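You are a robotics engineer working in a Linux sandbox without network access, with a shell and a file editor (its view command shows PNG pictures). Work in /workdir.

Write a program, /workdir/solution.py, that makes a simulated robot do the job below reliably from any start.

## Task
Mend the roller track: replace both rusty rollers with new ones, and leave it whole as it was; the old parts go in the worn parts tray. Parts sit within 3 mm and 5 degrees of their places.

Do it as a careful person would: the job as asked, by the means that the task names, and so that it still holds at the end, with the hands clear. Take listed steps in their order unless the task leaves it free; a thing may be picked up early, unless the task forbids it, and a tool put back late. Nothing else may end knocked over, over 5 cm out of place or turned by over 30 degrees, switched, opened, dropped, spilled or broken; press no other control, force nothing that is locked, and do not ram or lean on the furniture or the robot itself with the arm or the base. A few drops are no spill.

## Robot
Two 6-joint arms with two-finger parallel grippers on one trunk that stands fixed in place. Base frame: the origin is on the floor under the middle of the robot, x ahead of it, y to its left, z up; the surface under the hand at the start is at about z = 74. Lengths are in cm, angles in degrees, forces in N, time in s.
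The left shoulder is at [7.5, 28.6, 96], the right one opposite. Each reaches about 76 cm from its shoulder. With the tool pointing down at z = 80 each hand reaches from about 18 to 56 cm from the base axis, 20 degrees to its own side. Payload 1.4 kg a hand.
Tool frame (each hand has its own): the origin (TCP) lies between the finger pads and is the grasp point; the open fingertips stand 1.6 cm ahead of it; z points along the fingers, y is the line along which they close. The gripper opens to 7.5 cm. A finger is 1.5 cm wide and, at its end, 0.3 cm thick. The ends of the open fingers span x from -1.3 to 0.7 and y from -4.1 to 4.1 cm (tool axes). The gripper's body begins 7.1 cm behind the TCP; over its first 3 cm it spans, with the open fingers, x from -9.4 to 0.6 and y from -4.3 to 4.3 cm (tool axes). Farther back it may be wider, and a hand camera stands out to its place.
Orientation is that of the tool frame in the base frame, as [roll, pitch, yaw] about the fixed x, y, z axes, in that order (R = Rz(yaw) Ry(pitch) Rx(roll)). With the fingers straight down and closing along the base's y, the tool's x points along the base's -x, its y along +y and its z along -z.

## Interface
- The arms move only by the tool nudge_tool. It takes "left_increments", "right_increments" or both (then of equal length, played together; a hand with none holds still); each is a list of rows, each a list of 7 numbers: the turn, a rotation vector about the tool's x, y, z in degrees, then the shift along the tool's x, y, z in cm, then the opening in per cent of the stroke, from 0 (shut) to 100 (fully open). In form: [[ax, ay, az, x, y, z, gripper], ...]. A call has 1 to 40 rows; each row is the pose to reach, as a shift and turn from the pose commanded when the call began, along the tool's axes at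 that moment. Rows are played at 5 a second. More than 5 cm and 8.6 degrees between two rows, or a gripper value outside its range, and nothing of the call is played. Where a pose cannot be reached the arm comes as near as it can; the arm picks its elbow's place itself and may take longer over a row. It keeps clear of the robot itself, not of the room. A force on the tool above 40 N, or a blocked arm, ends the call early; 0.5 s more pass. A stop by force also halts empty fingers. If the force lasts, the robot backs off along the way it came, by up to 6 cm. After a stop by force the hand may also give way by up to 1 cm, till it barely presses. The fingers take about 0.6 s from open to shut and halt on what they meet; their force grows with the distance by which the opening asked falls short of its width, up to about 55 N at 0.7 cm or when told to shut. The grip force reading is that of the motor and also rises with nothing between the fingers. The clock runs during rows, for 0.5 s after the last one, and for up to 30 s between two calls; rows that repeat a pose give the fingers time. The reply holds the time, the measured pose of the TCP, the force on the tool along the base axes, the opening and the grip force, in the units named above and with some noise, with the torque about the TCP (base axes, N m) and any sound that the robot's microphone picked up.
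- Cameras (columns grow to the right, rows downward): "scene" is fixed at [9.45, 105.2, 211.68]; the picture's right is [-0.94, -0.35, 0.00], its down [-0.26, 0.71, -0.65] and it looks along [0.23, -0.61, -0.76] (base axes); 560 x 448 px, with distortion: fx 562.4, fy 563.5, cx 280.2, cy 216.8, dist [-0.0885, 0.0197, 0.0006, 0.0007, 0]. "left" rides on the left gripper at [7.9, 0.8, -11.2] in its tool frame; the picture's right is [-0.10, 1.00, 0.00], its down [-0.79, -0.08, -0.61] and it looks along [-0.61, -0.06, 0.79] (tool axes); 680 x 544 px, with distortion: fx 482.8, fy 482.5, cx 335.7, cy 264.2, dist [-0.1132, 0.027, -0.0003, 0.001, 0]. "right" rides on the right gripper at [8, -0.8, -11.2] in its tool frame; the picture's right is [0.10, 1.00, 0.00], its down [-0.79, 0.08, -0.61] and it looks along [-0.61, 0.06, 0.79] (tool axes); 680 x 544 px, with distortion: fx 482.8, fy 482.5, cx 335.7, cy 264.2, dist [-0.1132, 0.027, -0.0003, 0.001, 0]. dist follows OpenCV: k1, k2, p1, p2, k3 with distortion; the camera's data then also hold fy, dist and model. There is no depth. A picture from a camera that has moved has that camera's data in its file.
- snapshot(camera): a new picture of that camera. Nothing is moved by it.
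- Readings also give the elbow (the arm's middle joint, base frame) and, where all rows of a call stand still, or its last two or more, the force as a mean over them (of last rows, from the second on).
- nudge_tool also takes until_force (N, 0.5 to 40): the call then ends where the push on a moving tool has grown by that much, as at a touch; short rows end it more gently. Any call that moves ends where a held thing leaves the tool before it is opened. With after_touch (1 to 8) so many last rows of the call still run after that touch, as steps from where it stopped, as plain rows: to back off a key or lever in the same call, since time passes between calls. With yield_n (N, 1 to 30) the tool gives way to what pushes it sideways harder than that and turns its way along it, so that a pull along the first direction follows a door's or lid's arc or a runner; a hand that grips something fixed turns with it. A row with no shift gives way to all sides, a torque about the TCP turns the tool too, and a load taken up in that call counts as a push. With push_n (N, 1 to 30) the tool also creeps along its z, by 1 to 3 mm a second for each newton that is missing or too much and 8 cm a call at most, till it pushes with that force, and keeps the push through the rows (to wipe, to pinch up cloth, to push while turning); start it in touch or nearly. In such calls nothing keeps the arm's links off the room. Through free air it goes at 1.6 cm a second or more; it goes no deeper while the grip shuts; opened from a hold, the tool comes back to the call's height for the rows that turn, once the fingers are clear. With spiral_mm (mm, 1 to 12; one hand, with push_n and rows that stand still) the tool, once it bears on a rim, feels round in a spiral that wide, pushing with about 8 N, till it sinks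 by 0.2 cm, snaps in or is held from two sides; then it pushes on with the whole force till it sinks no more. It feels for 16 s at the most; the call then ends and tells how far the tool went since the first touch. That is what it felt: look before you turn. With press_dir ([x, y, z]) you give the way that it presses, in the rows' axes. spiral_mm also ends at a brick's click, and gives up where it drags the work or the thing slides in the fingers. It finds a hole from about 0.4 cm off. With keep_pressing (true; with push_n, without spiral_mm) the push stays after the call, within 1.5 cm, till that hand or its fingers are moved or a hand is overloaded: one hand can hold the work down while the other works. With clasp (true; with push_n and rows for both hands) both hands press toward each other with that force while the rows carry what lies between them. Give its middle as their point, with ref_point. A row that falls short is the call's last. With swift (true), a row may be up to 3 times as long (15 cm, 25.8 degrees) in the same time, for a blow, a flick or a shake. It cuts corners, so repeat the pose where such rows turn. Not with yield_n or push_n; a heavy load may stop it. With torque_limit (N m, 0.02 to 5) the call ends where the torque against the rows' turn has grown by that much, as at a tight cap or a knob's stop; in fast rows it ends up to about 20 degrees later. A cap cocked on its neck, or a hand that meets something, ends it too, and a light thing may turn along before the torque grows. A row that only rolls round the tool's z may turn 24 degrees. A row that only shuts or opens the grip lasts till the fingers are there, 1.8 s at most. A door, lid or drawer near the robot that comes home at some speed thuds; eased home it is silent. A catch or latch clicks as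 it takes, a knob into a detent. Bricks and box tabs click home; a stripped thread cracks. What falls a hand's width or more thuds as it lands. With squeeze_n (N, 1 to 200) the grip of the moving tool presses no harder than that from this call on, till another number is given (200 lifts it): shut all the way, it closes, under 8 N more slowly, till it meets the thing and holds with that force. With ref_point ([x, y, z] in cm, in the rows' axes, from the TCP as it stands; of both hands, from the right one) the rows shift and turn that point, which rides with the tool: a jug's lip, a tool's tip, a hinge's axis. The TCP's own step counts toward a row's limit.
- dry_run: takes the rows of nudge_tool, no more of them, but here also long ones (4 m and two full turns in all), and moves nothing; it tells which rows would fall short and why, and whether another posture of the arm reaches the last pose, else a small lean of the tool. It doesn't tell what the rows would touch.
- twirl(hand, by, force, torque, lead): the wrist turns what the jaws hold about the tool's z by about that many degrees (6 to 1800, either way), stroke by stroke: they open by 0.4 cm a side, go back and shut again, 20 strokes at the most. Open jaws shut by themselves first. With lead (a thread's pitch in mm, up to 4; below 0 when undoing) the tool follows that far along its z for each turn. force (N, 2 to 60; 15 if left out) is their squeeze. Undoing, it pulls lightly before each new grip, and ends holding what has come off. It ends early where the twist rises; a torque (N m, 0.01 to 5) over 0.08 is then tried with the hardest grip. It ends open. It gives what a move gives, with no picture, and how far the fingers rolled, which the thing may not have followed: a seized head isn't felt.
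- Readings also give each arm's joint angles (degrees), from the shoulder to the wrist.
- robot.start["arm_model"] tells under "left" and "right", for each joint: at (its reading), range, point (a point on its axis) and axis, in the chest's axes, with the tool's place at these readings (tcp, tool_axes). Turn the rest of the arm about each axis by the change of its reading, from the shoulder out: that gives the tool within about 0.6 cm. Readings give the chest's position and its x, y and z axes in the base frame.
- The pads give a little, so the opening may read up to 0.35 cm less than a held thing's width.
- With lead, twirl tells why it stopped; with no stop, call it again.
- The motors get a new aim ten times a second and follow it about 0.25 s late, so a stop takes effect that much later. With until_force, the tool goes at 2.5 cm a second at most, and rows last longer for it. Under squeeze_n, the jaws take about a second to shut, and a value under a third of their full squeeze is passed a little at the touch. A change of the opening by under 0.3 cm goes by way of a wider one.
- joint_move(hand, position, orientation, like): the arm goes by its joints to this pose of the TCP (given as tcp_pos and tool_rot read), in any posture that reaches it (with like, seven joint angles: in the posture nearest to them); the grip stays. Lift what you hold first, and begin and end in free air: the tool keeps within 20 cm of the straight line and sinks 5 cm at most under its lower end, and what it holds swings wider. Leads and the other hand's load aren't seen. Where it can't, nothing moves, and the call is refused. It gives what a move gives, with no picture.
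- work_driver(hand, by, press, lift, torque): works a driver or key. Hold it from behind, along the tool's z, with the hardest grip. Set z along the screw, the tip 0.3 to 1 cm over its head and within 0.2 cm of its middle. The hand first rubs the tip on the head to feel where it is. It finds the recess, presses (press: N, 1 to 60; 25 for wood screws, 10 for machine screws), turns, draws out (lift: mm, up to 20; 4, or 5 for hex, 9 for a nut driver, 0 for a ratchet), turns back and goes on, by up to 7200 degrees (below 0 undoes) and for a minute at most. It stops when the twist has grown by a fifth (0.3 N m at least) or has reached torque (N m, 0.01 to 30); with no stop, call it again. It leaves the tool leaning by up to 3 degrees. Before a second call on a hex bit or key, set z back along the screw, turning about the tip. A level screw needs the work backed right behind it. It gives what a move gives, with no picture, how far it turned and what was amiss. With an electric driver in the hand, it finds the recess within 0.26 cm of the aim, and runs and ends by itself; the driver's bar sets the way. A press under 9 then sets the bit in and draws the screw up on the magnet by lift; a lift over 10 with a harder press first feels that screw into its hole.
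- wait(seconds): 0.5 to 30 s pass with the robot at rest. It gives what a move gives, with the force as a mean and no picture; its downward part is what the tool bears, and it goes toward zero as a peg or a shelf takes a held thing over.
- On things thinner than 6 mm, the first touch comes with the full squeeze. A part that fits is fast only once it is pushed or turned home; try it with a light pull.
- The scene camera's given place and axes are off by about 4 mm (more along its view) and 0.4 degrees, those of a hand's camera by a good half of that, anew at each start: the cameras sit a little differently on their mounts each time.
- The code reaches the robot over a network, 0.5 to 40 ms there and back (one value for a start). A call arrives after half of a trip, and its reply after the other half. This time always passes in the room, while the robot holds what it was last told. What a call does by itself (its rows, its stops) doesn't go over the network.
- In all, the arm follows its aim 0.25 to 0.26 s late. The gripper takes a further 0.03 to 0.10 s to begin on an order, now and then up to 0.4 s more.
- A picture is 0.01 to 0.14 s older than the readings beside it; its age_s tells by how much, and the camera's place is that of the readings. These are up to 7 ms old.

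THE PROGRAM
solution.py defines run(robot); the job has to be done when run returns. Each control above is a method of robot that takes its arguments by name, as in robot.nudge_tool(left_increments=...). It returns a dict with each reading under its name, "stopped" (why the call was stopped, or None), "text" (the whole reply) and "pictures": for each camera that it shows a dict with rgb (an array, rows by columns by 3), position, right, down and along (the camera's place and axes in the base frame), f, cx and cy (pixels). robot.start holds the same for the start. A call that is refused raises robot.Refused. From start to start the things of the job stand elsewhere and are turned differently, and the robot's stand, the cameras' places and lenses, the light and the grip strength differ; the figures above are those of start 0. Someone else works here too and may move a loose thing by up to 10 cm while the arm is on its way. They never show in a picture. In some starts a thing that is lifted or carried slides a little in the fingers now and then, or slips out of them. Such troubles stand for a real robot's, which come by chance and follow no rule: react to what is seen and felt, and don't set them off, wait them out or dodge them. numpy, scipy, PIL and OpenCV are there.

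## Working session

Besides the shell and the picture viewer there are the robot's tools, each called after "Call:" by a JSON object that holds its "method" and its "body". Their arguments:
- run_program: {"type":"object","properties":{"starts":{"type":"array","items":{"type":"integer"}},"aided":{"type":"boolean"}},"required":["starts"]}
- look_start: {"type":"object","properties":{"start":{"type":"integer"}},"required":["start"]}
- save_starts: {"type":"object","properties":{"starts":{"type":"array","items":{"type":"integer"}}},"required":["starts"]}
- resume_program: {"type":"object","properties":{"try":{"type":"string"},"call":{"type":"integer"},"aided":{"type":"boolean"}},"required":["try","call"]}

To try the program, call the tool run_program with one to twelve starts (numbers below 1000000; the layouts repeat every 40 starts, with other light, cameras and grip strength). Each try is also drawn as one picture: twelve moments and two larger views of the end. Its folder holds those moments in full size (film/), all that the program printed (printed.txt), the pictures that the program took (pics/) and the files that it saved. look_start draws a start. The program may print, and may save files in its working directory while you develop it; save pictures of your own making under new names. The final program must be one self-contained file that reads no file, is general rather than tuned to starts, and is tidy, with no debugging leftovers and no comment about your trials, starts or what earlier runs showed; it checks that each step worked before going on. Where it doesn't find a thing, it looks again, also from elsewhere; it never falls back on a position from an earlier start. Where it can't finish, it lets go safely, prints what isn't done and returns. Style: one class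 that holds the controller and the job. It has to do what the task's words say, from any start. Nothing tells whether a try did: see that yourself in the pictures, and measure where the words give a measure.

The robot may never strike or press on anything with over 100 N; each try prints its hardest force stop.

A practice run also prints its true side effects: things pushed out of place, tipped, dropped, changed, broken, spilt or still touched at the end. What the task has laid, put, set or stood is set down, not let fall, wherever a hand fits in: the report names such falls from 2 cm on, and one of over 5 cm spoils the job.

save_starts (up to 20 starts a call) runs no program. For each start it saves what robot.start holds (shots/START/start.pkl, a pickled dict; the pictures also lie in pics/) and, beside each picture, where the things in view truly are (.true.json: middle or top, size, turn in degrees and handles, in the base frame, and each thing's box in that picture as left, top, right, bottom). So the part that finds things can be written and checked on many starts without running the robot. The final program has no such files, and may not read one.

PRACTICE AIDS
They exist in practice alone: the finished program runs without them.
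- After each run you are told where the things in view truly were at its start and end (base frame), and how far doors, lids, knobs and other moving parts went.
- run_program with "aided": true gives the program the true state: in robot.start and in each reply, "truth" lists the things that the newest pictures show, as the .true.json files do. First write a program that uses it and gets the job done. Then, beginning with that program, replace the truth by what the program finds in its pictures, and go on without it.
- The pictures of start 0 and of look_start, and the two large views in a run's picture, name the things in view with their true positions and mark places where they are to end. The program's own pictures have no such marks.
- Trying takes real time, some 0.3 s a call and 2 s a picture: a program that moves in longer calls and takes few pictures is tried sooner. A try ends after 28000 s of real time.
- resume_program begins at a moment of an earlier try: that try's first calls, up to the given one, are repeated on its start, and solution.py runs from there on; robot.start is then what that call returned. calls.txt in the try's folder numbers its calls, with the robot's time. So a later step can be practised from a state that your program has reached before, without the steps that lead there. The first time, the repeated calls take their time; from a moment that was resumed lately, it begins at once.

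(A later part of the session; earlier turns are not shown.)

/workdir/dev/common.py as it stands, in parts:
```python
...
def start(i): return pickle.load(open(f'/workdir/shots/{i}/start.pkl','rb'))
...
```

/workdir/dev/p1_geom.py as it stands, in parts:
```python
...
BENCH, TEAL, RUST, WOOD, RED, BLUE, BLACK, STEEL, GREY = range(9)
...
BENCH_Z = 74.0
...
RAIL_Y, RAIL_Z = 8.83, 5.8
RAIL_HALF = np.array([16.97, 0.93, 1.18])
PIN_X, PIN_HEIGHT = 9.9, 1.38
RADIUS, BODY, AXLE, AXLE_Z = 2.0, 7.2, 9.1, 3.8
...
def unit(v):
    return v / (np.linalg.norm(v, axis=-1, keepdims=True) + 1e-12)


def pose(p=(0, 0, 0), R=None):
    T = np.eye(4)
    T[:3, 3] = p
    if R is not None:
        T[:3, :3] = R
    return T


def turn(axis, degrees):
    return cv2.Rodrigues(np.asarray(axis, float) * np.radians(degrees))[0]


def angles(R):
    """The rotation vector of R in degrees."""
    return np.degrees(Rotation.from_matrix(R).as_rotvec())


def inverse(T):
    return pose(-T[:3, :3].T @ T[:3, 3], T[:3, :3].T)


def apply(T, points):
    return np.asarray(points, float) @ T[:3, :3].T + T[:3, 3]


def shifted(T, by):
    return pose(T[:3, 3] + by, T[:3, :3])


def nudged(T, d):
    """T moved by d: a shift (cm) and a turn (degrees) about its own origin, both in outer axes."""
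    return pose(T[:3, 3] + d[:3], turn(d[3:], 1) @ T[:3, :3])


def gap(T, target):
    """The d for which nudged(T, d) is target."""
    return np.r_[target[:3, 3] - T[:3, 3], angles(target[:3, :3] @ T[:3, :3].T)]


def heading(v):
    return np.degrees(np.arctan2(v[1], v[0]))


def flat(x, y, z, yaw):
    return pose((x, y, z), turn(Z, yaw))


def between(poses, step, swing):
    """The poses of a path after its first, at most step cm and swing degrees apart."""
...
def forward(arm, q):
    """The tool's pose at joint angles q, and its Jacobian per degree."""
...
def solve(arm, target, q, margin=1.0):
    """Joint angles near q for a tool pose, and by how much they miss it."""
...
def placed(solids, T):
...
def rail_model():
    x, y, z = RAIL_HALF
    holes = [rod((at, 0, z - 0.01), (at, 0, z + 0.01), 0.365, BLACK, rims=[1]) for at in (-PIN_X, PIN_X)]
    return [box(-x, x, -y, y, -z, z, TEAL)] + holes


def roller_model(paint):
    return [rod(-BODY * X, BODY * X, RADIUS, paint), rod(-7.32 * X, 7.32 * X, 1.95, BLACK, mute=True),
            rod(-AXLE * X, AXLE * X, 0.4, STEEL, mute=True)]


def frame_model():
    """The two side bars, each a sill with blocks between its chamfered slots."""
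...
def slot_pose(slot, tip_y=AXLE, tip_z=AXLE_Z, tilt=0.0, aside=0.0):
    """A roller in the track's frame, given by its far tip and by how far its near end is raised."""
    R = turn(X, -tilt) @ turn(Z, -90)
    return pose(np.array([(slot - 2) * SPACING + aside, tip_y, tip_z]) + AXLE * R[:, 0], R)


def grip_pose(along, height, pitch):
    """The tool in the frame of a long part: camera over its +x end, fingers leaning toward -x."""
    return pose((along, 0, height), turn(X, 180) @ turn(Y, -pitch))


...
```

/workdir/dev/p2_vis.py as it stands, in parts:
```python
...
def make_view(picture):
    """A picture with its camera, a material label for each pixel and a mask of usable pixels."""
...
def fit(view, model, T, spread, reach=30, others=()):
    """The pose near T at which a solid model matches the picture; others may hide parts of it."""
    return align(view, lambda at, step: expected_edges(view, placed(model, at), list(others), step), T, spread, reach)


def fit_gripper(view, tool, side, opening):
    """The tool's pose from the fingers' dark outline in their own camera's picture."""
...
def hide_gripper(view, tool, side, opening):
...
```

View /workdir/tmp/m.png

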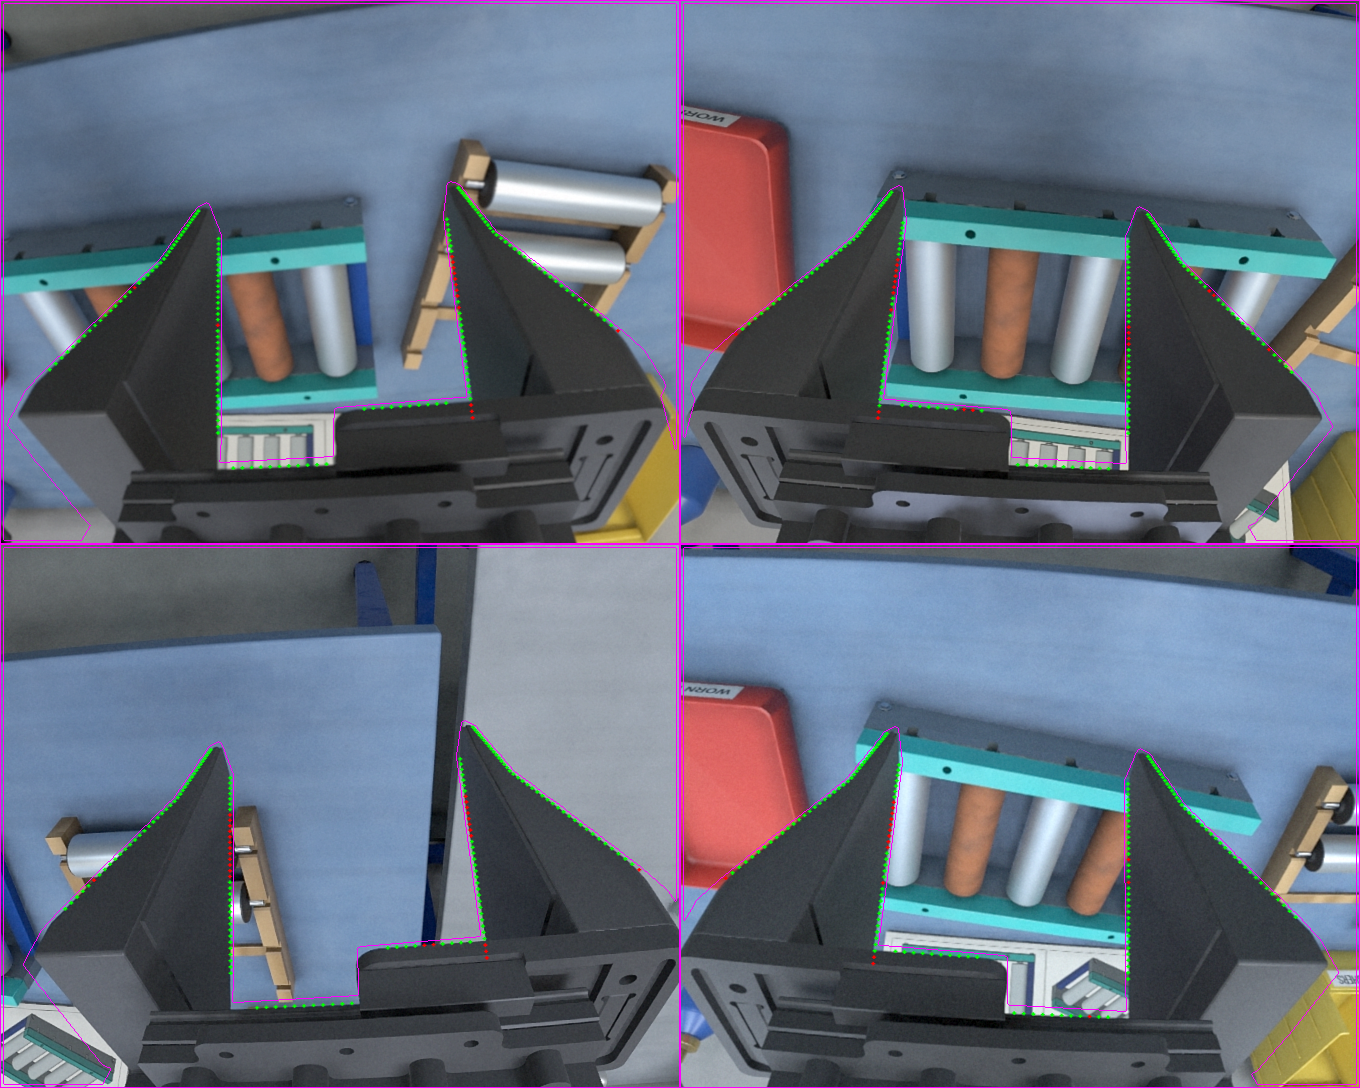

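```bash
cd /workdir/dev; python3 - <<'E'
import common,numpy as np
s=common.start(0)
print(s.keys());print(s['arm_model']['right']);p=s['pictures']['right'];print({k:v for k,v in p.items() if k!='rgb'})
E
cat kin_part.py | head -60; cat ../runs/005_start5/printed.txt | head -34
```

```text
dict_keys(['stopped', 'text', 't', 'left_tcp_pos', 'left_tool_rot', 'left_ft_force', 'left_torque', 'left_grip_width', 'left_finger_force', 'left_joint angles', 'left_elbow', 'right_tcp_pos', 'right_tool_rot', 'right_ft_force', 'right_torque', 'right_grip_width', 'right_finger_force', 'right_joint angles', 'right_elbow', 'chest position', 'chest axes', 'pictures', 'arm_model'])
{'at': [27.13, 8.99, 0.0, 96.5, 74.1, 89.69, 27.2], 'range': [[-148.0, 173.0], [-88.0, 118.0], [0.0, 0.0], [2.0, 175.0], [-88.0, 88.0], [2.0, 178.0], [-118.0, 118.0]], 'point': [[6.0, -30.0, -4.09], [7.78, -29.09, 0.0], [7.78, -29.09, 0.0], [11.45, -27.21, 26.08], [33.89, -15.71, 25.32], [37.45, -13.89, 17.95], [33.95, -15.66, 14.39]], 'axis': [[0.0, 0.0, 1.0], [-0.456, 0.89, 0.0], [0.0, 0.0, 0.0], [-0.456, 0.89, 0.0], [-0.456, 0.89, 0.0], [-0.89, -0.456, -0.0072], [0.0039, 0.0081, -1.0]], 'slides': [False, False, False, False, False, False, False], 'tcp': [29.6, -15.55, 1.27], 'tool_axes': [[-1.0, 0.0012, -0.0039], [0.0012, 1.0, 0.0081], [0.0039, 0.0081, -1.0]]}
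{'position': array([ 21.61, -16.39, 108.35]), 'right': array([-0.0976,  0.9952,  0.008 ]), 'down': array([0.786 , 0.0721, 0.6141]), 'along': array([ 0.6106,  0.0662, -0.7892]), 'f': 482.8, 'cx': 335.7, 'cy': 264.2, 'fy': 482.5, 'dist': array([-0.1132,  0.027 , -0.0003,  0.001 ,  0.    ]), 'model': 'radial', 'age_s': 0.038}
class Kin:
    def __init__(s,m,chest=(0,0,96)):
        k=[i for i in range(7) if np.linalg.norm(m['axis'][i])>.5]
        s.k=k
        s.at=np.array(m['at'])[k]; s.rng=np.array(m['range'])[k]
        s.pt=np.array(m['point'])[k]+chest; s.ax=np.array(m['axis'])[k]; s.ax/=np.linalg.norm(s.ax,axis=1)[:,None]
        s.tcp=np.array(m['tcp'])+chest; s.R=np.array(m['tool_axes']).T
    def fk(s,q,full=False):
        R=np.eye(3);t=np.zeros(3);P=[];A=[]
        for i in range(6):
            P.append(R@s.pt[i]+t);A.append(R@s.ax[i])
            a=s.ax[i];th=np.radians(q[i]-s.at[i]);K=np.array([[0,-a[2],a[1]],[a[2],0,-a[0]],[-a[1],a[0],0]])
            r=np.eye(3)+np.sin(th)*K+(1-np.cos(th))*K@K
            t=R@(s.pt[i]-r@s.pt[i])+t;R=R@r
        if full: return R@s.tcp+t,R@s.R,np.array(P),np.array(A)
        return R@s.tcp+t,R@s.R
    def ik(s,p,R,q=None,margin=2,n=60):
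        q=s.at.copy() if q is None else q.copy()
        for it in range(n):
            p0,R0,P,A=s.fk(q,True)
            e=np.r_[p-p0,20*Rot.from_matrix(R@R0.T).as_rotvec()]
            if np.linalg.norm(e)<.01:break
            J=np.vstack([np.cross(A,p0-P).T,20*A.T])
            dq=np.degrees(np.linalg.solve(J.T@J+1.0*np.eye(6),J.T@e))
            dq*=min(1,20/np.abs(dq).max())
            q=np.clip(q+dq,s.rng[:,0]+margin,s.rng[:,1]-margin)
        return q,np.linalg.norm(e)
 3.00 [-0.3 -0.7 -0.3 -0.2 -0.3 -0.1] [2.7 2.3 2.7 2.8 2.7 2.9] [0.4, -0.2, 1.1] 7.6
 2.50 [-0.1 -0.2  0.2  0.3  0.1  0.3] [2.4 2.3 2.7 2.8 2.6 2.8] [-0.2, 0.2, 0.5] 8.5
 2.25 [ 0.1  0.   0.2  0.5  0.2 -0. ] [2.3 2.3 2.5 2.7 2.5 2.2] [-0.7, -0.8, 0.1] 9.4
 2.00 [0.2 0.3 0.4 0.1 0.4 0.1] [2.2 2.3 2.4 2.1 2.4 2.1] [-0.8, 0.2, -1.1] 10.3
 1.75 [0.3 0.5 0.2 0.4 0.2 0.1] [2.  2.3 2.  2.1 2.  1.8] [-0.7, -0.1, -0.2] 11.2
 1.50 [ 0.1  0.6  0.5 -0.1  0.3  0.3] [1.6 2.1 2.  1.4 1.8 1.8] [-0.2, 0.6, -0.6] 12.2
 1.25 [0.2 0.7 0.4 0.1 0.1 0.3] [1.4 2.  1.7 1.3 1.4 1.5] [-0.8, 0.3, -0.2] 13.1
 1.00 [0.1 0.6 0.6 0.  0.2 0.2] [1.1 1.6 1.6 1.  1.2 1.2] [0.4, 0.9, -0.7] 14.0
 0.75 [0.3 0.5 0.4 0.3 0.1 0.3] [1.  1.3 1.2 1.  0.9 1. ] [0.1, 0.2, -0.8] 14.9
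 0.50 [0.1 0.6 0.5 0.2 0.2 0.2] [0.6 1.1 1.  0.7 0.7 0.7] [-1.2, 0.5, -0.7] 15.8
 0.25 [0.1 0.7 0.1 0.4 0.1 0.2] [0.3 1.  0.4 0.6 0.4 0.4] [-0.1, -0.2, -1.5] 16.7
 0.00 [0.3 0.6 0.1 0.4 0.4 0.4] [0.3 0.6 0.1 0.4 0.4 0.4] [0.4, 0.2, -0.1] 17.6
-0.25 [0.1 0.5 0.3 0.3 0.4 0.3] [-0.2  0.3  0.1  0.   0.2  0. ] [-0.2, 0.2, -1.0] 18.5
-0.50 [0.1 0.5 0.5 0.1 0.3 0.4] [-0.4 -0.  -0.  -0.4 -0.2 -0.1] [-0.2, -0.1, -1.2] 19.4
-0.75 [0.2 0.6 0.4 0.2 0.2 0.5] [-0.6 -0.1 -0.3 -0.6 -0.5 -0.3] [0.2, 0.6, -1.0] 20.4
-1.00 [0.1 0.7 0.4 0.2 0.1 0. ] [-0.9 -0.3 -0.6 -0.8 -0.9 -1. ] [0.3, 0.6, -1.3] 21.3
-1.25 [ 0.1  0.3  0.4 -0.3  0.3 -0. ] [-1.2 -0.9 -0.8 -1.6 -0.9 -1.3] [-1.3, -0.2, -0.2] 22.2
-1.50 [0.1 0.5 0.3 0.1 0.4 0.1] [-1.4 -1.  -1.2 -1.4 -1.1 -1.4] [-0.2, 0.1, -0.6] 23.1
-1.75 [0.2 0.6 0.3 0.4 0.5 0.2] [-1.6 -1.1 -1.4 -1.4 -1.2 -1.6] [-0.3, 0.1, -0.2] 24.0
-2.00 [-0.1  0.6  0.4  0.4  0.4  0.1] [-2.1 -1.4 -1.6 -1.6 -1.6 -1.9] [-0.3, 0.2, -1.2] 24.9
-2.25 [-0.1  0.6  0.1  0.5  0.1  0.2] [-2.4 -1.6 -2.1 -1.8 -2.1 -2.1] [0.4, -0.2, -0.8] 25.8
-2.50 [0.  0.6 0.3 0.3 0.3 0. ] [-2.5 -1.9 -2.2 -2.2 -2.2 -2.5] [-0.1, 0.5, -0.3] 26.7
-2.00 [-0.4  0.1 -0.1 -0.1 -0.2 -0.5] [-2.4 -1.9 -2.1 -2.1 -2.2 -2.5] [1.3, 0.1, 0.9] 27.6
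-1.75 [-0.4 -0.1 -0.4 -0.2 -0.2 -0.6] [-2.2 -1.8 -2.1 -2.  -1.9 -2.4] [-0.1, -1.0, 0.0] 28.6
-1.50 [-0.5 -0.2 -0.2 -0.5 -0.4 -0.8] [-2.  -1.7 -1.7 -2.  -1.9 -2.3] [-0.8, 0.1, 0.3] 29.5
-1.25 [-0.3 -0.3 -0.2 -0.4 -0.4 -0.3] [-1.6 -1.5 -1.4 -1.7 -1.6 -1.6] [0.3, 0.4, 0.7] 30.4
-1.00 [-0.4 -0.5 -0.  -0.4 -0.4 -0.4] [-1.4 -1.5 -1.  -1.4 -1.4 -1.4] [-0.6, -1.1, 1.2] 31.3
-0.75 [-0.4 -0.5  0.  -0.4 -0.4 -0.4] [-1.2 -1.2 -0.7 -1.2 -1.1 -1.2] [-0.7, -1.5, 0.0] 32.2
-0.50 [-0.6 -0.4 -0.  -0.3 -0.6 -0.7] [-1.1 -0.9 -0.5 -0.8 -1.1 -1.2] [-0.3, -0.6, 0.1] 33.1
-0.25 [-0.2 -0.5 -0.1 -0.3 -0.4 -0.5] [-0.5 -0.7 -0.3 -0.6 -0.6 -0.8] [0.5, -1.0, 1.3] 34.0
 0.00 [-0.2 -0.3 -0.1 -0.4 -0.2 -0.1] [-0.2 -0.3 -0.1 -0.4 -0.2 -0.1] [0.3, 0.0, 0.8] 34.9
 0.25 [-0.4 -0.4 -0.2 -0.4 -0.5 -0.2] [-0.2 -0.1  0.1 -0.2 -0.2  0. ] [0.0, -0.5, 0.4] 35.9
 0.50 [-0.3 -0.5 -0.1 -0.5 -0.3 -0.1] [ 0.2 -0.   0.4  0.   0.2  0.4] [0.9, -0.1, 0.7] 36.8
 0.75 [-0.4 -0.4 -0.3 -0.  -0.5 -0.2] [0.3 0.4 0.5 0.7 0.3 0.5] [-0.8, -1.1, -0.2] 37.7
```

```bash
cd /workdir/dev; cat > p3_core.py <<'E'
# ---------------------------------------------------------------- the robot and its job

class Trouble(Exception):
    pass


class Mender:
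    def __init__(self, robot):
        self.robot = robot
        self.reading = dict(robot.start)
        self.left, self.right = self.make_arm('left', 1), self.make_arm('right', -1)
        self.track = None
        self.slots = [STEEL, RUST, STEEL, RUST, STEEL]
        self.rail_on = True

    # ---- arms

    def make_arm(self, name, side):
        model, picture = self.reading['arm_model'][name], self.reading['pictures'][name]
        chest = pose(self.reading['chest position'], Rotation.from_matrix(np.transpose(self.reading['chest axes'])).as_matrix())
        joints = np.flatnonzero(np.linalg.norm(model['axis'], axis=1) > 0.5)
        low, high = np.array(model['range'])[joints].T
        tool_at = chest @ pose(model['tcp'], Rotation.from_matrix(np.transpose(model['tool_axes'])).as_matrix())
        arm = SimpleNamespace(name=name, side=side, joints=joints, low=low, high=high, tool_at=tool_at,
                              at=np.array(model['at'])[joints], points=apply(chest, np.array(model['point'])[joints]),
                              axes=unit(np.array(model['axis'])[joints]) @ chest[:3, :3].T,
                              way=np.zeros(6), bias=np.zeros(6), weight=0.0, error=np.zeros(6), levelled=False,
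                              opening=100.0, load=None)
        arm.aim = arm.at.copy()
        arm.command = forward(arm, arm.at)[0]
        view = make_view(picture)
        arm.read = pose(self.reading[name + '_tcp_pos'], Rotation.from_euler('xyz', self.reading[name + '_tool_rot'], degrees=True).as_matrix())
        arm.lens = inverse(arm.read) @ view.T
        fingers = fit_gripper(view, arm.read, side, self.width(arm))
        arm.mount = inverse(arm.read) @ fingers.T if fingers.support > 0.3 else np.eye(4)
        return arm

    def width(self, arm):
        return self.reading[arm.name + '_grip_width']

    def tool(self, arm):
        """Where the tool truly is, as far as readings and pictures tell."""
        return nudged(arm.read @ arm.mount, arm.error)

    def as_read(self, arm, T):
        return nudged(T, -arm.error) @ inverse(arm.mount)

    def aimed(self, arm):
        return nudged(forward(arm, arm.aim)[0] @ arm.mount, arm.error)

    def take_in(self, reply):
        self.reading.update(reply)
        for arm in (self.left, self.right):
            arm.read = pose(reply[arm.name + '_tcp_pos'],
                            Rotation.from_euler('xyz', reply[arm.name + '_tool_rot'], degrees=True).as_matrix())

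    def play(self, arm, aims, hold=1):
        """Takes the joints through these angles, leading each by its friction and its load."""
        commands = []
        for q in aims:
            arm.way = np.clip(arm.way + (q - arm.aim) / 0.1, -1, 1)
            arm.aim = q
            T, J = forward(arm, q)
            reach = np.linalg.norm(T[:2, 3] - arm.points[0, :2])
            friction = np.array([0.25, 0.2 + 0.014 * reach, 0.3, 0.3, 0.3, 0.25])
            commands.append(forward(arm, q + arm.bias + arm.way * friction + arm.weight * GIVE * J[2])[0])
        commands = between([arm.command] + commands, 4.8, 8.2) + [commands[-1]] * hold
        for k in range(0, len(commands), 40):
            steps = [inverse(arm.command) @ T for T in commands[k:k + 40]]
            rows = [[*map(float, np.r_[angles(T[:3, :3]), T[:3, 3]]), float(arm.opening)] for T in steps]
            self.take_in(self.robot.nudge_tool(**{arm.name + '_increments': rows}))
            arm.command = commands[k:k + 40][-1]
            if self.reading['stopped']:
                print('STOP', self.reading['stopped'])  # DEV
                arm.aim = solve(arm, arm.read, arm.aim)[0]
                arm.command = forward(arm, arm.aim + arm.bias)[0]
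                raise Trouble(f'the {arm.name} arm was stopped: {self.reading["stopped"]}')

    def move(self, arm, *poses, step=2.5, hold=1, free=True):
        """Moves the tool through these poses; free says that it touches nothing at the end."""
        aims, q = [], arm.aim
        for T in between([self.aimed(arm), *poses], step, min(7.0, 3.5 * step)):
            q, miss = solve(arm, self.as_read(arm, T), q)
            if miss > 1.0:
                raise Trouble(f'the {arm.name} hand cannot reach there')
            aims.append(q)
        self.play(arm, aims, hold)
        lag = arm.aim - solve(arm, arm.read, arm.aim, 0)[0]
        log('move', arm.name, 'at', self.tool(arm)[:3, 3], 'off', gap(poses[-1], self.tool(arm)), 'lag', lag, 'F', self.reading[arm.name + '_ft_force'], 'w', self.width(arm), 't', self.reading['t'])  # DEV
        if free:
            arm.bias = np.clip(arm.bias + 0.5 * lag, -3, 3)

    def grip(self, arm, width):
        arm.opening = 100 * width / 7.5
        self.play(arm, [arm.aim], 1)

    def posture(self, arm, T):
        """Joint angles for a tool pose and their distance from the nearest limit (below 0: out of reach)."""
        target, q = self.as_read(arm, T), arm.at.copy()
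        q[0] += heading(target[:3, 3] - arm.points[0]) - heading(arm.tool_at[:3, 3] - arm.points[0])
        q[5] = np.clip((q[5] + angles(forward(arm, q)[0][:3, :3].T @ target[:3, :3])[2] + 180) % 360 - 180, arm.low[5], arm.high[5])
        q, miss = solve(arm, target, q)
        room = np.minimum(q - arm.low, arm.high - q) - [1, 1, 18, 1, 1, 1]
        return q, room.min() if miss < 0.05 else min(room.min(), 0) - miss

    def travel(self, arm, T, height):
        """Goes up to this height, across and down, turning the way that the wrist can."""
        a = self.aimed(arm)
        a_up, b_up = (shifted(P, Z * max(0, height - P[2, 3])) for P in (a, T))
        q0, q1 = solve(arm, self.as_read(arm, a_up), arm.aim)[0], self.posture(arm, b_up)[0]
        path = []
        for s in np.linspace(0, 1, 7)[1:-1]:
            R = nudged(forward(arm, q0 + s * (q1 - q0))[0] @ arm.mount, arm.error)[:3, :3]
            path.append(pose(a_up[:3, 3] + s * (b_up[:3, 3] - a_up[:3, 3]), R))
        self.move(arm, a_up, *path, b_up, T, step=3.0 if arm.load else 4.0, hold=2)

    def park(self, arm):
        self.travel(arm, flat(27, 40 * arm.side, BENCH_Z + 24, 180 + 15 * arm.side) @ grip_pose(0, 0, 5), BENCH_Z + 16)

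    # ---- looking

    def look(self, arm):
        view = make_view(self.robot.snapshot(camera=arm.name)['pictures'][arm.name])
        arm.read = view.T @ inverse(arm.lens)
        view.T = self.tool(arm) @ inverse(arm.mount) @ arm.lens
        hide_gripper(view, self.tool(arm), arm.side, self.width(arm))
        shown.append(view)  # DEV
        return view

    def track_model(self, without=None):
        solids = frame_model()
        for side in (-1, 1)[0 if self.rail_on else 1:]:
            solids += placed(rail_model(), pose((0, side * RAIL_Y, RAIL_Z)))
        for slot, paint in enumerate(self.slots):
            if paint is not None and slot != without:
                solids += placed(roller_model(paint), slot_pose(slot))
        return solids

    def held(self, arm):
        return placed(arm.load.model, self.tool(arm) @ arm.load.in_hand) if arm.load else []

    def sight(self, arm, view, model, T, doubt=0.6, reach=30, least=0.35):
        """Fits a thing of known height and tilt, which also shows how the hand's readings err."""
        about = pose(self.tool(arm)[:3, 3])
        lean = 1.0 if arm.levelled else 3.0
        found = fit(view, placed(model, inverse(about) @ T), about, [doubt, doubt, 0.5, lean, lean, 3 * doubt], reach, self.held(arm))
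        log('sight', arm.name, len(shown), found.d, 'sup %.2f %d' % (found.support, found.count), 'sig', found.sigma)  # DEV
        if found.support < least or found.count < 25:
            return None
        tilt = turn(np.cross(Z, found.T[:3, 2]), np.degrees(1))
        slide = inverse(about @ pose(R=tilt)) @ found.T
        level = about @ pose(-Z * slide[2, 3], tilt.T) @ inverse(about)
        view.T = level @ view.T
        arm.error, arm.levelled = gap(arm.read @ arm.mount, level @ self.tool(arm)), True
        seen = level @ found.T @ inverse(about) @ T
        return seen

    def see_track(self, arm, doubt=0.6, reach=30):
        view = self.look(arm)
        seen = self.sight(arm, view, self.track_model(), self.track, doubt, reach)
        if seen is not None:
            self.track = flat(seen[0, 3], seen[1, 3], BENCH_Z, heading(seen[:3, 0]))
        return view

    def see_load(self, arm, view, spread, reach=30):
        found = fit(view, arm.load.model, self.tool(arm) @ arm.load.in_hand, spread, reach, placed(self.track_model(), self.track))
        log('load', found.d, 'sup %.2f %d' % (found.support, found.count), 'sig', found.sigma)  # DEV
        if found.support > 0.35:
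            arm.load.in_hand = inverse(self.tool(arm)) @ found.T
        return found
E
cat > p0_dev.py <<'E'
import pickle  # DEV
np.set_printoptions(precision=2, suppress=True, linewidth=250)  # DEV
shown = []  # DEV
GIVE = np.array([0.5, 0.5, 0.5, 1.5, 1.5, 1.5])
def log(*a):  # DEV
    print(*a)  # DEV
def draw(v):  # DEV
    im = (255 * (v.rgb / 255) ** .8).astype(np.uint8)[:, :, ::-1].copy()  # DEV
    cv2.drawContours(im, cv2.findContours(1 - v.free, cv2.RETR_LIST, cv2.CHAIN_APPROX_SIMPLE)[0], -1, (255, 0, 255), 1)  # DEV
    for px, good in getattr(v, 'marks', []):  # DEV
        for p, g in zip(px, good): cv2.circle(im, tuple(int(t) for t in p * 16), 18, (0, 255, 0) if g else (0, 0, 255), -1, cv2.LINE_AA, 4)  # DEV
    return im  # DEV
class Recorder:  # DEV
    def __init__(s, robot): s.robot, s.start, s.Refused, s.calls = robot, robot.start, robot.Refused, []  # DEV
    def __getattr__(s, name):  # DEV
        def call(**kw):  # DEV
            r = getattr(s.robot, name)(**kw); s.calls.append((name, kw, r)); return r  # DEV
        return call  # DEV
    def save(s):  # DEV
        pickle.dump((s.start, s.calls), open('log.pkl', 'wb'))  # DEV
        for k, v in enumerate(shown): cv2.imwrite('v%03d.jpg' % (k + 1), draw(v))  # DEV
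E
cat > x1.py <<'E'

    def rel(self, arm):
        return inverse(self.track) @ self.tool(arm) @ arm.load.in_hand

    def tip(self, arm):
        P = self.rel(arm)
        return np.r_[apply(P, -AXLE * X), np.degrees(np.arcsin(P[2, 0])), heading(P[:3, 0]) + 90]

    def carry(self, arm, *poses, **kw):
        self.move(arm, *[self.track @ P @ inverse(arm.load.in_hand) for P in poses], **kw)

    def job(self):
        f = [t for t in self.reading['truth'] if t['name'] == 'track frame'][0]
        self.track = flat(*f['centre'][:2], BENCH_Z, f['yaw'])
        R = self.right
        self.park(self.left)
        rail = pose((0, -RAIL_Y, RAIL_Z))
        G = grip_pose(0, 0.55, 20)
        self.travel(R, self.track @ shifted(rail, 8 * Z) @ G, 90)
        self.see_track(R, 1.0, 45)
        R.opening = 60
        self.move(R, self.track @ shifted(rail, 3 * Z) @ G, hold=2)
        self.see_track(R)
        self.move(R, self.track @ rail @ G, step=1, hold=2)
        self.see_track(R)
        self.move(R, self.track @ rail @ G, step=1)
        self.grip(R, 0)
        self.see_track(R)
        R.load = SimpleNamespace(model=rail_model(), in_hand=inverse(self.tool(R)) @ self.track @ rail)
        log('in hand', gap(inverse(G), R.load.in_hand))
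        self.rail_on = False
        free_bias = R.bias.copy()
        self.carry(R, shifted(rail, 4 * Z), step=0.8, hold=2)
        self.carry(R, shifted(rail, 4 * Z))
        self.carry(R, shifted(rail, 4 * Z))
        log('bias change', R.bias - free_bias, forward(R, R.aim)[1][2])
        v = self.see_track(R); self.see_load(R, v, [.5, .1, .3, 1, 2, .5])
        self.carry(R, pose((0, -15, RAIL_Z + 4)), pose((0, -15, 3)))
        R.bias = free_bias.copy()
        self.carry(R, pose((0, -15, 1.0)), step=0.6, free=False)
        self.grip(R, 4.5); R.load = None
        self.move(R, shifted(self.aimed(R), 10 * Z))
        for slot in (3, 1):
            G = grip_pose(0, 0.3, 32)
            R.opening = 80
            self.travel(R, self.track @ shifted(slot_pose(slot), 5 * Z) @ G, 86)
            self.see_track(R, 1.0, 45)
            self.move(R, self.track @ slot_pose(slot) @ G, step=1, hold=2)
            self.see_track(R)
            self.move(R, self.track @ slot_pose(slot) @ G, step=1)
            self.grip(R, 0)
            self.see_track(R)
            R.load = SimpleNamespace(model=roller_model(RUST), in_hand=inverse(self.tool(R)) @ self.track @ slot_pose(slot))
            log('in hand', gap(inverse(G), R.load.in_hand))
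            self.slots[slot] = None
            free_bias = R.bias.copy()
            def check(tag):
                v = self.see_track(R); self.see_load(R, v, [.3, .1, .3, .01, 2, .5]); log(tag, 'tip', self.tip(R))
            self.carry(R, slot_pose(slot, 9.05, 3.9, 6), slot_pose(slot, 8.95, 4.1, 13), step=0.4, free=False)
            check('tilted')
            self.carry(R, slot_pose(slot, 7.0, 4.5, 13), step=0.4, free=False)
            check('out')
            self.carry(R, slot_pose(slot, 7.0, 7, 13), step=1)
            self.carry(R, slot_pose(slot, 7.0, 7, 13), step=1)
            log('bias change', R.bias - free_bias, forward(R, R.aim)[1][2])
            check('up')
            for k in range(3):
                self.carry(R, slot_pose(slot, 7.3, 4.05, 13), step=0.6, hold=2)
                check('before')
            self.carry(R, slot_pose(slot, 9.0, 3.95, 13), step=0.3, free=False)
            check('pushed')
            if self.tip(R)[1] < 8.4:
                self.carry(R, *[slot_pose(slot, 8.9, 4.0, 13, a) for a in (.4, -.4, 0)], step=0.1, free=False)
                check('swept')
            if self.tip(R)[1] < 8.4:
                return
            R.bias = free_bias.copy()
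            self.carry(R, slot_pose(slot, 9.05, 3.9, 6), slot_pose(slot), step=0.4, free=False)
            check('down')
            self.grip(R, 6); R.load = None
            self.slots[slot] = RUST
            self.move(R, shifted(self.aimed(R), 6 * Z), step=1.5)
            self.see_track(R)
        self.rail_back()

    def rail_back(self):
        R = self.right
        G = grip_pose(0, 0.55, 20)
        lying = self.track @ pose((0, -15, RAIL_HALF[2]))
        R.opening = 70
        self.travel(R, shifted(lying, 7 * Z) @ G, 86)
        v = self.see_track(R, 1.0, 45)
        found = fit(v, rail_model(), lying, [1, 1, .1, .3, .3, 3], 45, placed(self.track_model(), self.track))
        log('lying', found.d, found.support)
        lying = found.T
        self.move(R, lying @ G, step=1, hold=2)
        self.grip(R, 0)
        R.load = SimpleNamespace(model=rail_model(), in_hand=inverse(self.tool(R)) @ lying)
        rail = pose((0, -RAIL_Y, RAIL_Z))
        free_bias = R.bias.copy()
        self.carry(R, pose((0, -15, RAIL_Z + 3.5)))
        self.carry(R, shifted(rail, 3.5 * Z))
        def check(tag):
            v = self.see_track(R); self.see_load(R, v, [.3, .1, .3, 1, 2, .5])
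            log(tag, 'holes', *(apply(self.rel(R), [[-PIN_X, 0, 0], [PIN_X, 0, 0]]) - apply(rail, [[-PIN_X, 0, 0], [PIN_X, 0, 0]])), gap(rail, self.rel(R))[3:])
        check('high')
        for k in range(3):
            self.carry(R, shifted(rail, 1.8 * Z), step=0.5, hold=2)
            check('over')
        self.carry(R, shifted(rail, 0.3 * Z), step=0.3, free=False)
        check('down')
        R.bias = free_bias.copy()
        self.carry(R, shifted(rail, -0.5 * Z), step=0.3, free=False)
        check('pressed')
        self.carry(R, rail, step=0.3, free=False)
        self.grip(R, 4.5); R.load = None; self.rail_on = True
        self.move(R, shifted(self.aimed(R), 8 * Z), step=1.5)
        self.see_track(R)


def run(robot):
    robot = Recorder(robot)
    try:
        Mender(robot).job()
    finally:
        robot.save()
E
cat p1_geom.py p2_vis.py p0_dev.py p3_core.py x1.py > ../solution.py; python3 -c "
import sys;sys.path.insert(0,'/workdir');import solution"
```

```text
(no output)
```

Call:
{"method": "run_program", "body": {"starts": [0], "aided": true}}

```text
start 0: the program ran to its end; ended at 108 s after 93 calls; force stops 0; side effects: none; picture: runs/006_start0/film.png
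truly, at the start (base frame, cm): track frame middle [49.2, -9.3, 77.0], turned -91.0 degrees; track roller middle [49.5, 3.9, 77.8], turned -91.0 degrees; track roller middle [40.3, 25.2, 76.8], turned -14.0 degrees; track roller middle [49.2, -9.3, 77.8], turned -91.0 degrees; track roller middle [46.7, 23.6, 76.8], turned -14.0 degrees; track roller middle [48.9, -22.5, 77.8], turned -91.0 degrees; guide rail middle [40.3, -9.1, 79.8], turned -91.0 degrees; guide rail middle [58.0, -9.6, 79.8], turned -91.0 degrees; rusty roller middle [49.4, -2.7, 77.8], turned -91.0 degrees; rusty roller middle [49.0, -15.9, 77.8], turned -91.0 degrees; worn parts tray top [45.9, -44.0, 74.4], turned -99.0 degrees; roller rest middle [49.9, 22.7, 75.6], turned -14.0 degrees; worn parts tray middle [45.9, -44.0, 76.0], turned -99.0 degrees
truly, at the end (base frame, cm): track frame middle [49.2, -9.3, 77.0], turned -91.0 degrees; track roller middle [49.5, 3.9, 77.8], turned -91.0 degrees; track roller middle [40.3, 25.2, 76.8], turned -14.0 degrees; track roller middle [49.1, -9.4, 77.8], turned -91.0 degrees; track roller middle [46.7, 23.6, 76.8], turned -14.0 degrees; track roller middle [48.9, -22.5, 77.8], turned -91.0 degrees; guide rail middle [40.3, -9.6, 81.1], turned -92.0 degrees; guide rail middle [58.0, -9.6, 79.8], turned -91.0 degrees; rusty roller middle [49.4, -2.7, 77.8], turned -91.0 degrees; rusty roller middle [49.0, -15.9, 77.8], turned -91.0 degrees; roller rest middle [49.9, 22.7, 75.6], turned -14.0 degrees; worn parts tray middle [45.9, -44.0, 76.0], turned -99.0 degrees; leaflet middle [80.2, -0.8, 87.3], turned -96.0 degrees
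62] [-0.77 -1.28 -0.58]
move right at [40.21 -7.74 82.32] off [ 0.15 -0.02  0.01 -0.09  0.11  0.14] lag [ 0.13 -0.35  0.6  -0.47  0.04  0.28] F [0.0, -1.1, -0.6] w 1.85 t 96.8
sight right 32 [ 0.03  0.02  0.03 -0.04 -0.06 -0.06] sup 0.57 109 sig [0.02 0.05 0.07 0.19 0.21 0.1 ]
load [ 0.02  0.02  0.1  -0.08 -0.58  0.14] sup 0.83 44 sig [0.27 0.02 0.06 0.97 0.46 0.11]
over holes [0.02 0.06 1.81] [0.01 0.19 1.99] [-0.36 -0.53  0.36]
move right at [40.21 -7.67 82.24] off [ 0.14  0.03  0.02 -0.13 -0.12  0.08] lag [-0.01 -0.2   0.39 -0.17 -0.16  0.1 ] F [1.3, 0.6, -1.2] w 1.85 t 98.2
sight right 33 [ 0.   -0.    0.1   0.02 -0.03 -0.01] sup 0.59 114 sig [0.02 0.05 0.06 0.19 0.2  0.1 ]
load [ 0.04 -0.02 -0.09  0.01  0.62 -0.13] sup 0.79 41 sig [0.28 0.02 0.06 0.97 0.5  0.12]
over holes [-0.01  0.08  1.72] [-0.01  0.08  1.53] [-0.04  0.56  0.  ]
move right at [39.86 -7.68 82.08] off [-0.23 -0.03 -0.23 -0.03  0.45  0.09] lag [-0.04 -0.15 -0.3   0.04  0.21  0.01] F [-0.2, -0.7, -1.0] w 1.85 t 99.5
sight right 34 [-0.09  0.2  -0.05 -0.03 -0.02  0.27] sup 0.51 109 sig [0.02 0.05 0.06 0.19 0.19 0.09]
load [ 0.04 -0.   -0.03 -0.03  0.24 -0.02] sup 0.84 43 sig [0.27 0.02 0.06 0.97 0.49 0.12]
over holes [ 0.24 -0.13  1.67] [ 0.24 -0.18  1.55] [-0.65  0.35 -0.13]
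move right at [40.06 -7.57 81.75] off [ 0.06 -0.16  0.93 -0.56 -0.54 -0.41] lag [-0.11  1.28  0.38 -1.38 -0.85 -0.39] F [-0.5, -0.5, 4.9] w 1.85 t 101.6
sight right 35 [-0.06  0.11 -0.23 -0.13 -0.27 -0.12] sup 0.59 115 sig [0.02 0.04 0.06 0.19 0.19 0.09]
load [ 0.05  0.   -0.03 -0.03  0.24 -0.02] sup 0.80 41 sig [0.27 0.02 0.06 0.97 0.51 0.12]
down holes [0.27 0.13 1.44] [0.27 0.04 1.48] [ 0.06 -0.12 -0.25]
move right at [40.05 -7.49 81.87] off [ 0.1  -0.24  1.82 -0.39 -0.24 -0.3 ] lag [ 0.17  2.19  1.3  -3.47 -0.46 -0.04] F [-1.9, -2.6, 13.0] w 1.85 t 103.4
sight right 36 [-0.01  0.03 -0.11  0.03  0.09  0.05] sup 0.59 115 sig [0.02 0.04 0.06 0.2  0.2  0.09]
load [ 0.05  0.    0.01 -0.04  0.01 -0.01] sup 0.84 43 sig [0.27 0.02 0.06 0.97 0.5  0.12]
pressed holes [0.33 0.13 1.42] [0.33 0.04 1.51] [ 0.16 -0.26 -0.27]
move right at [40.06 -7.5  82.12] off [ 0.12 -0.34  1.58 -0.39 -0.39 -0.29] lag [ 0.27  2.02  0.91 -2.83 -0.52  0.08] F [-1.9, -1.9, 6.2] w 1.85 t 104.7
move right at [39.89 -7.21 88.45] off [-0.04 -0.05 -0.09 -0.38 -0.19  0.07] lag [-0.16  0.03 -0.22  0.15 -0.44 -0.  ] F [0.8, -0.4, -0.7] w 4.45 t 107.8
sight right 37 [ 0.05 -0.15  0.32  0.35  0.22 -0.06] sup 0.59 229 sig [0.03 0.04 0.06 0.15 0.16 0.09]
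```

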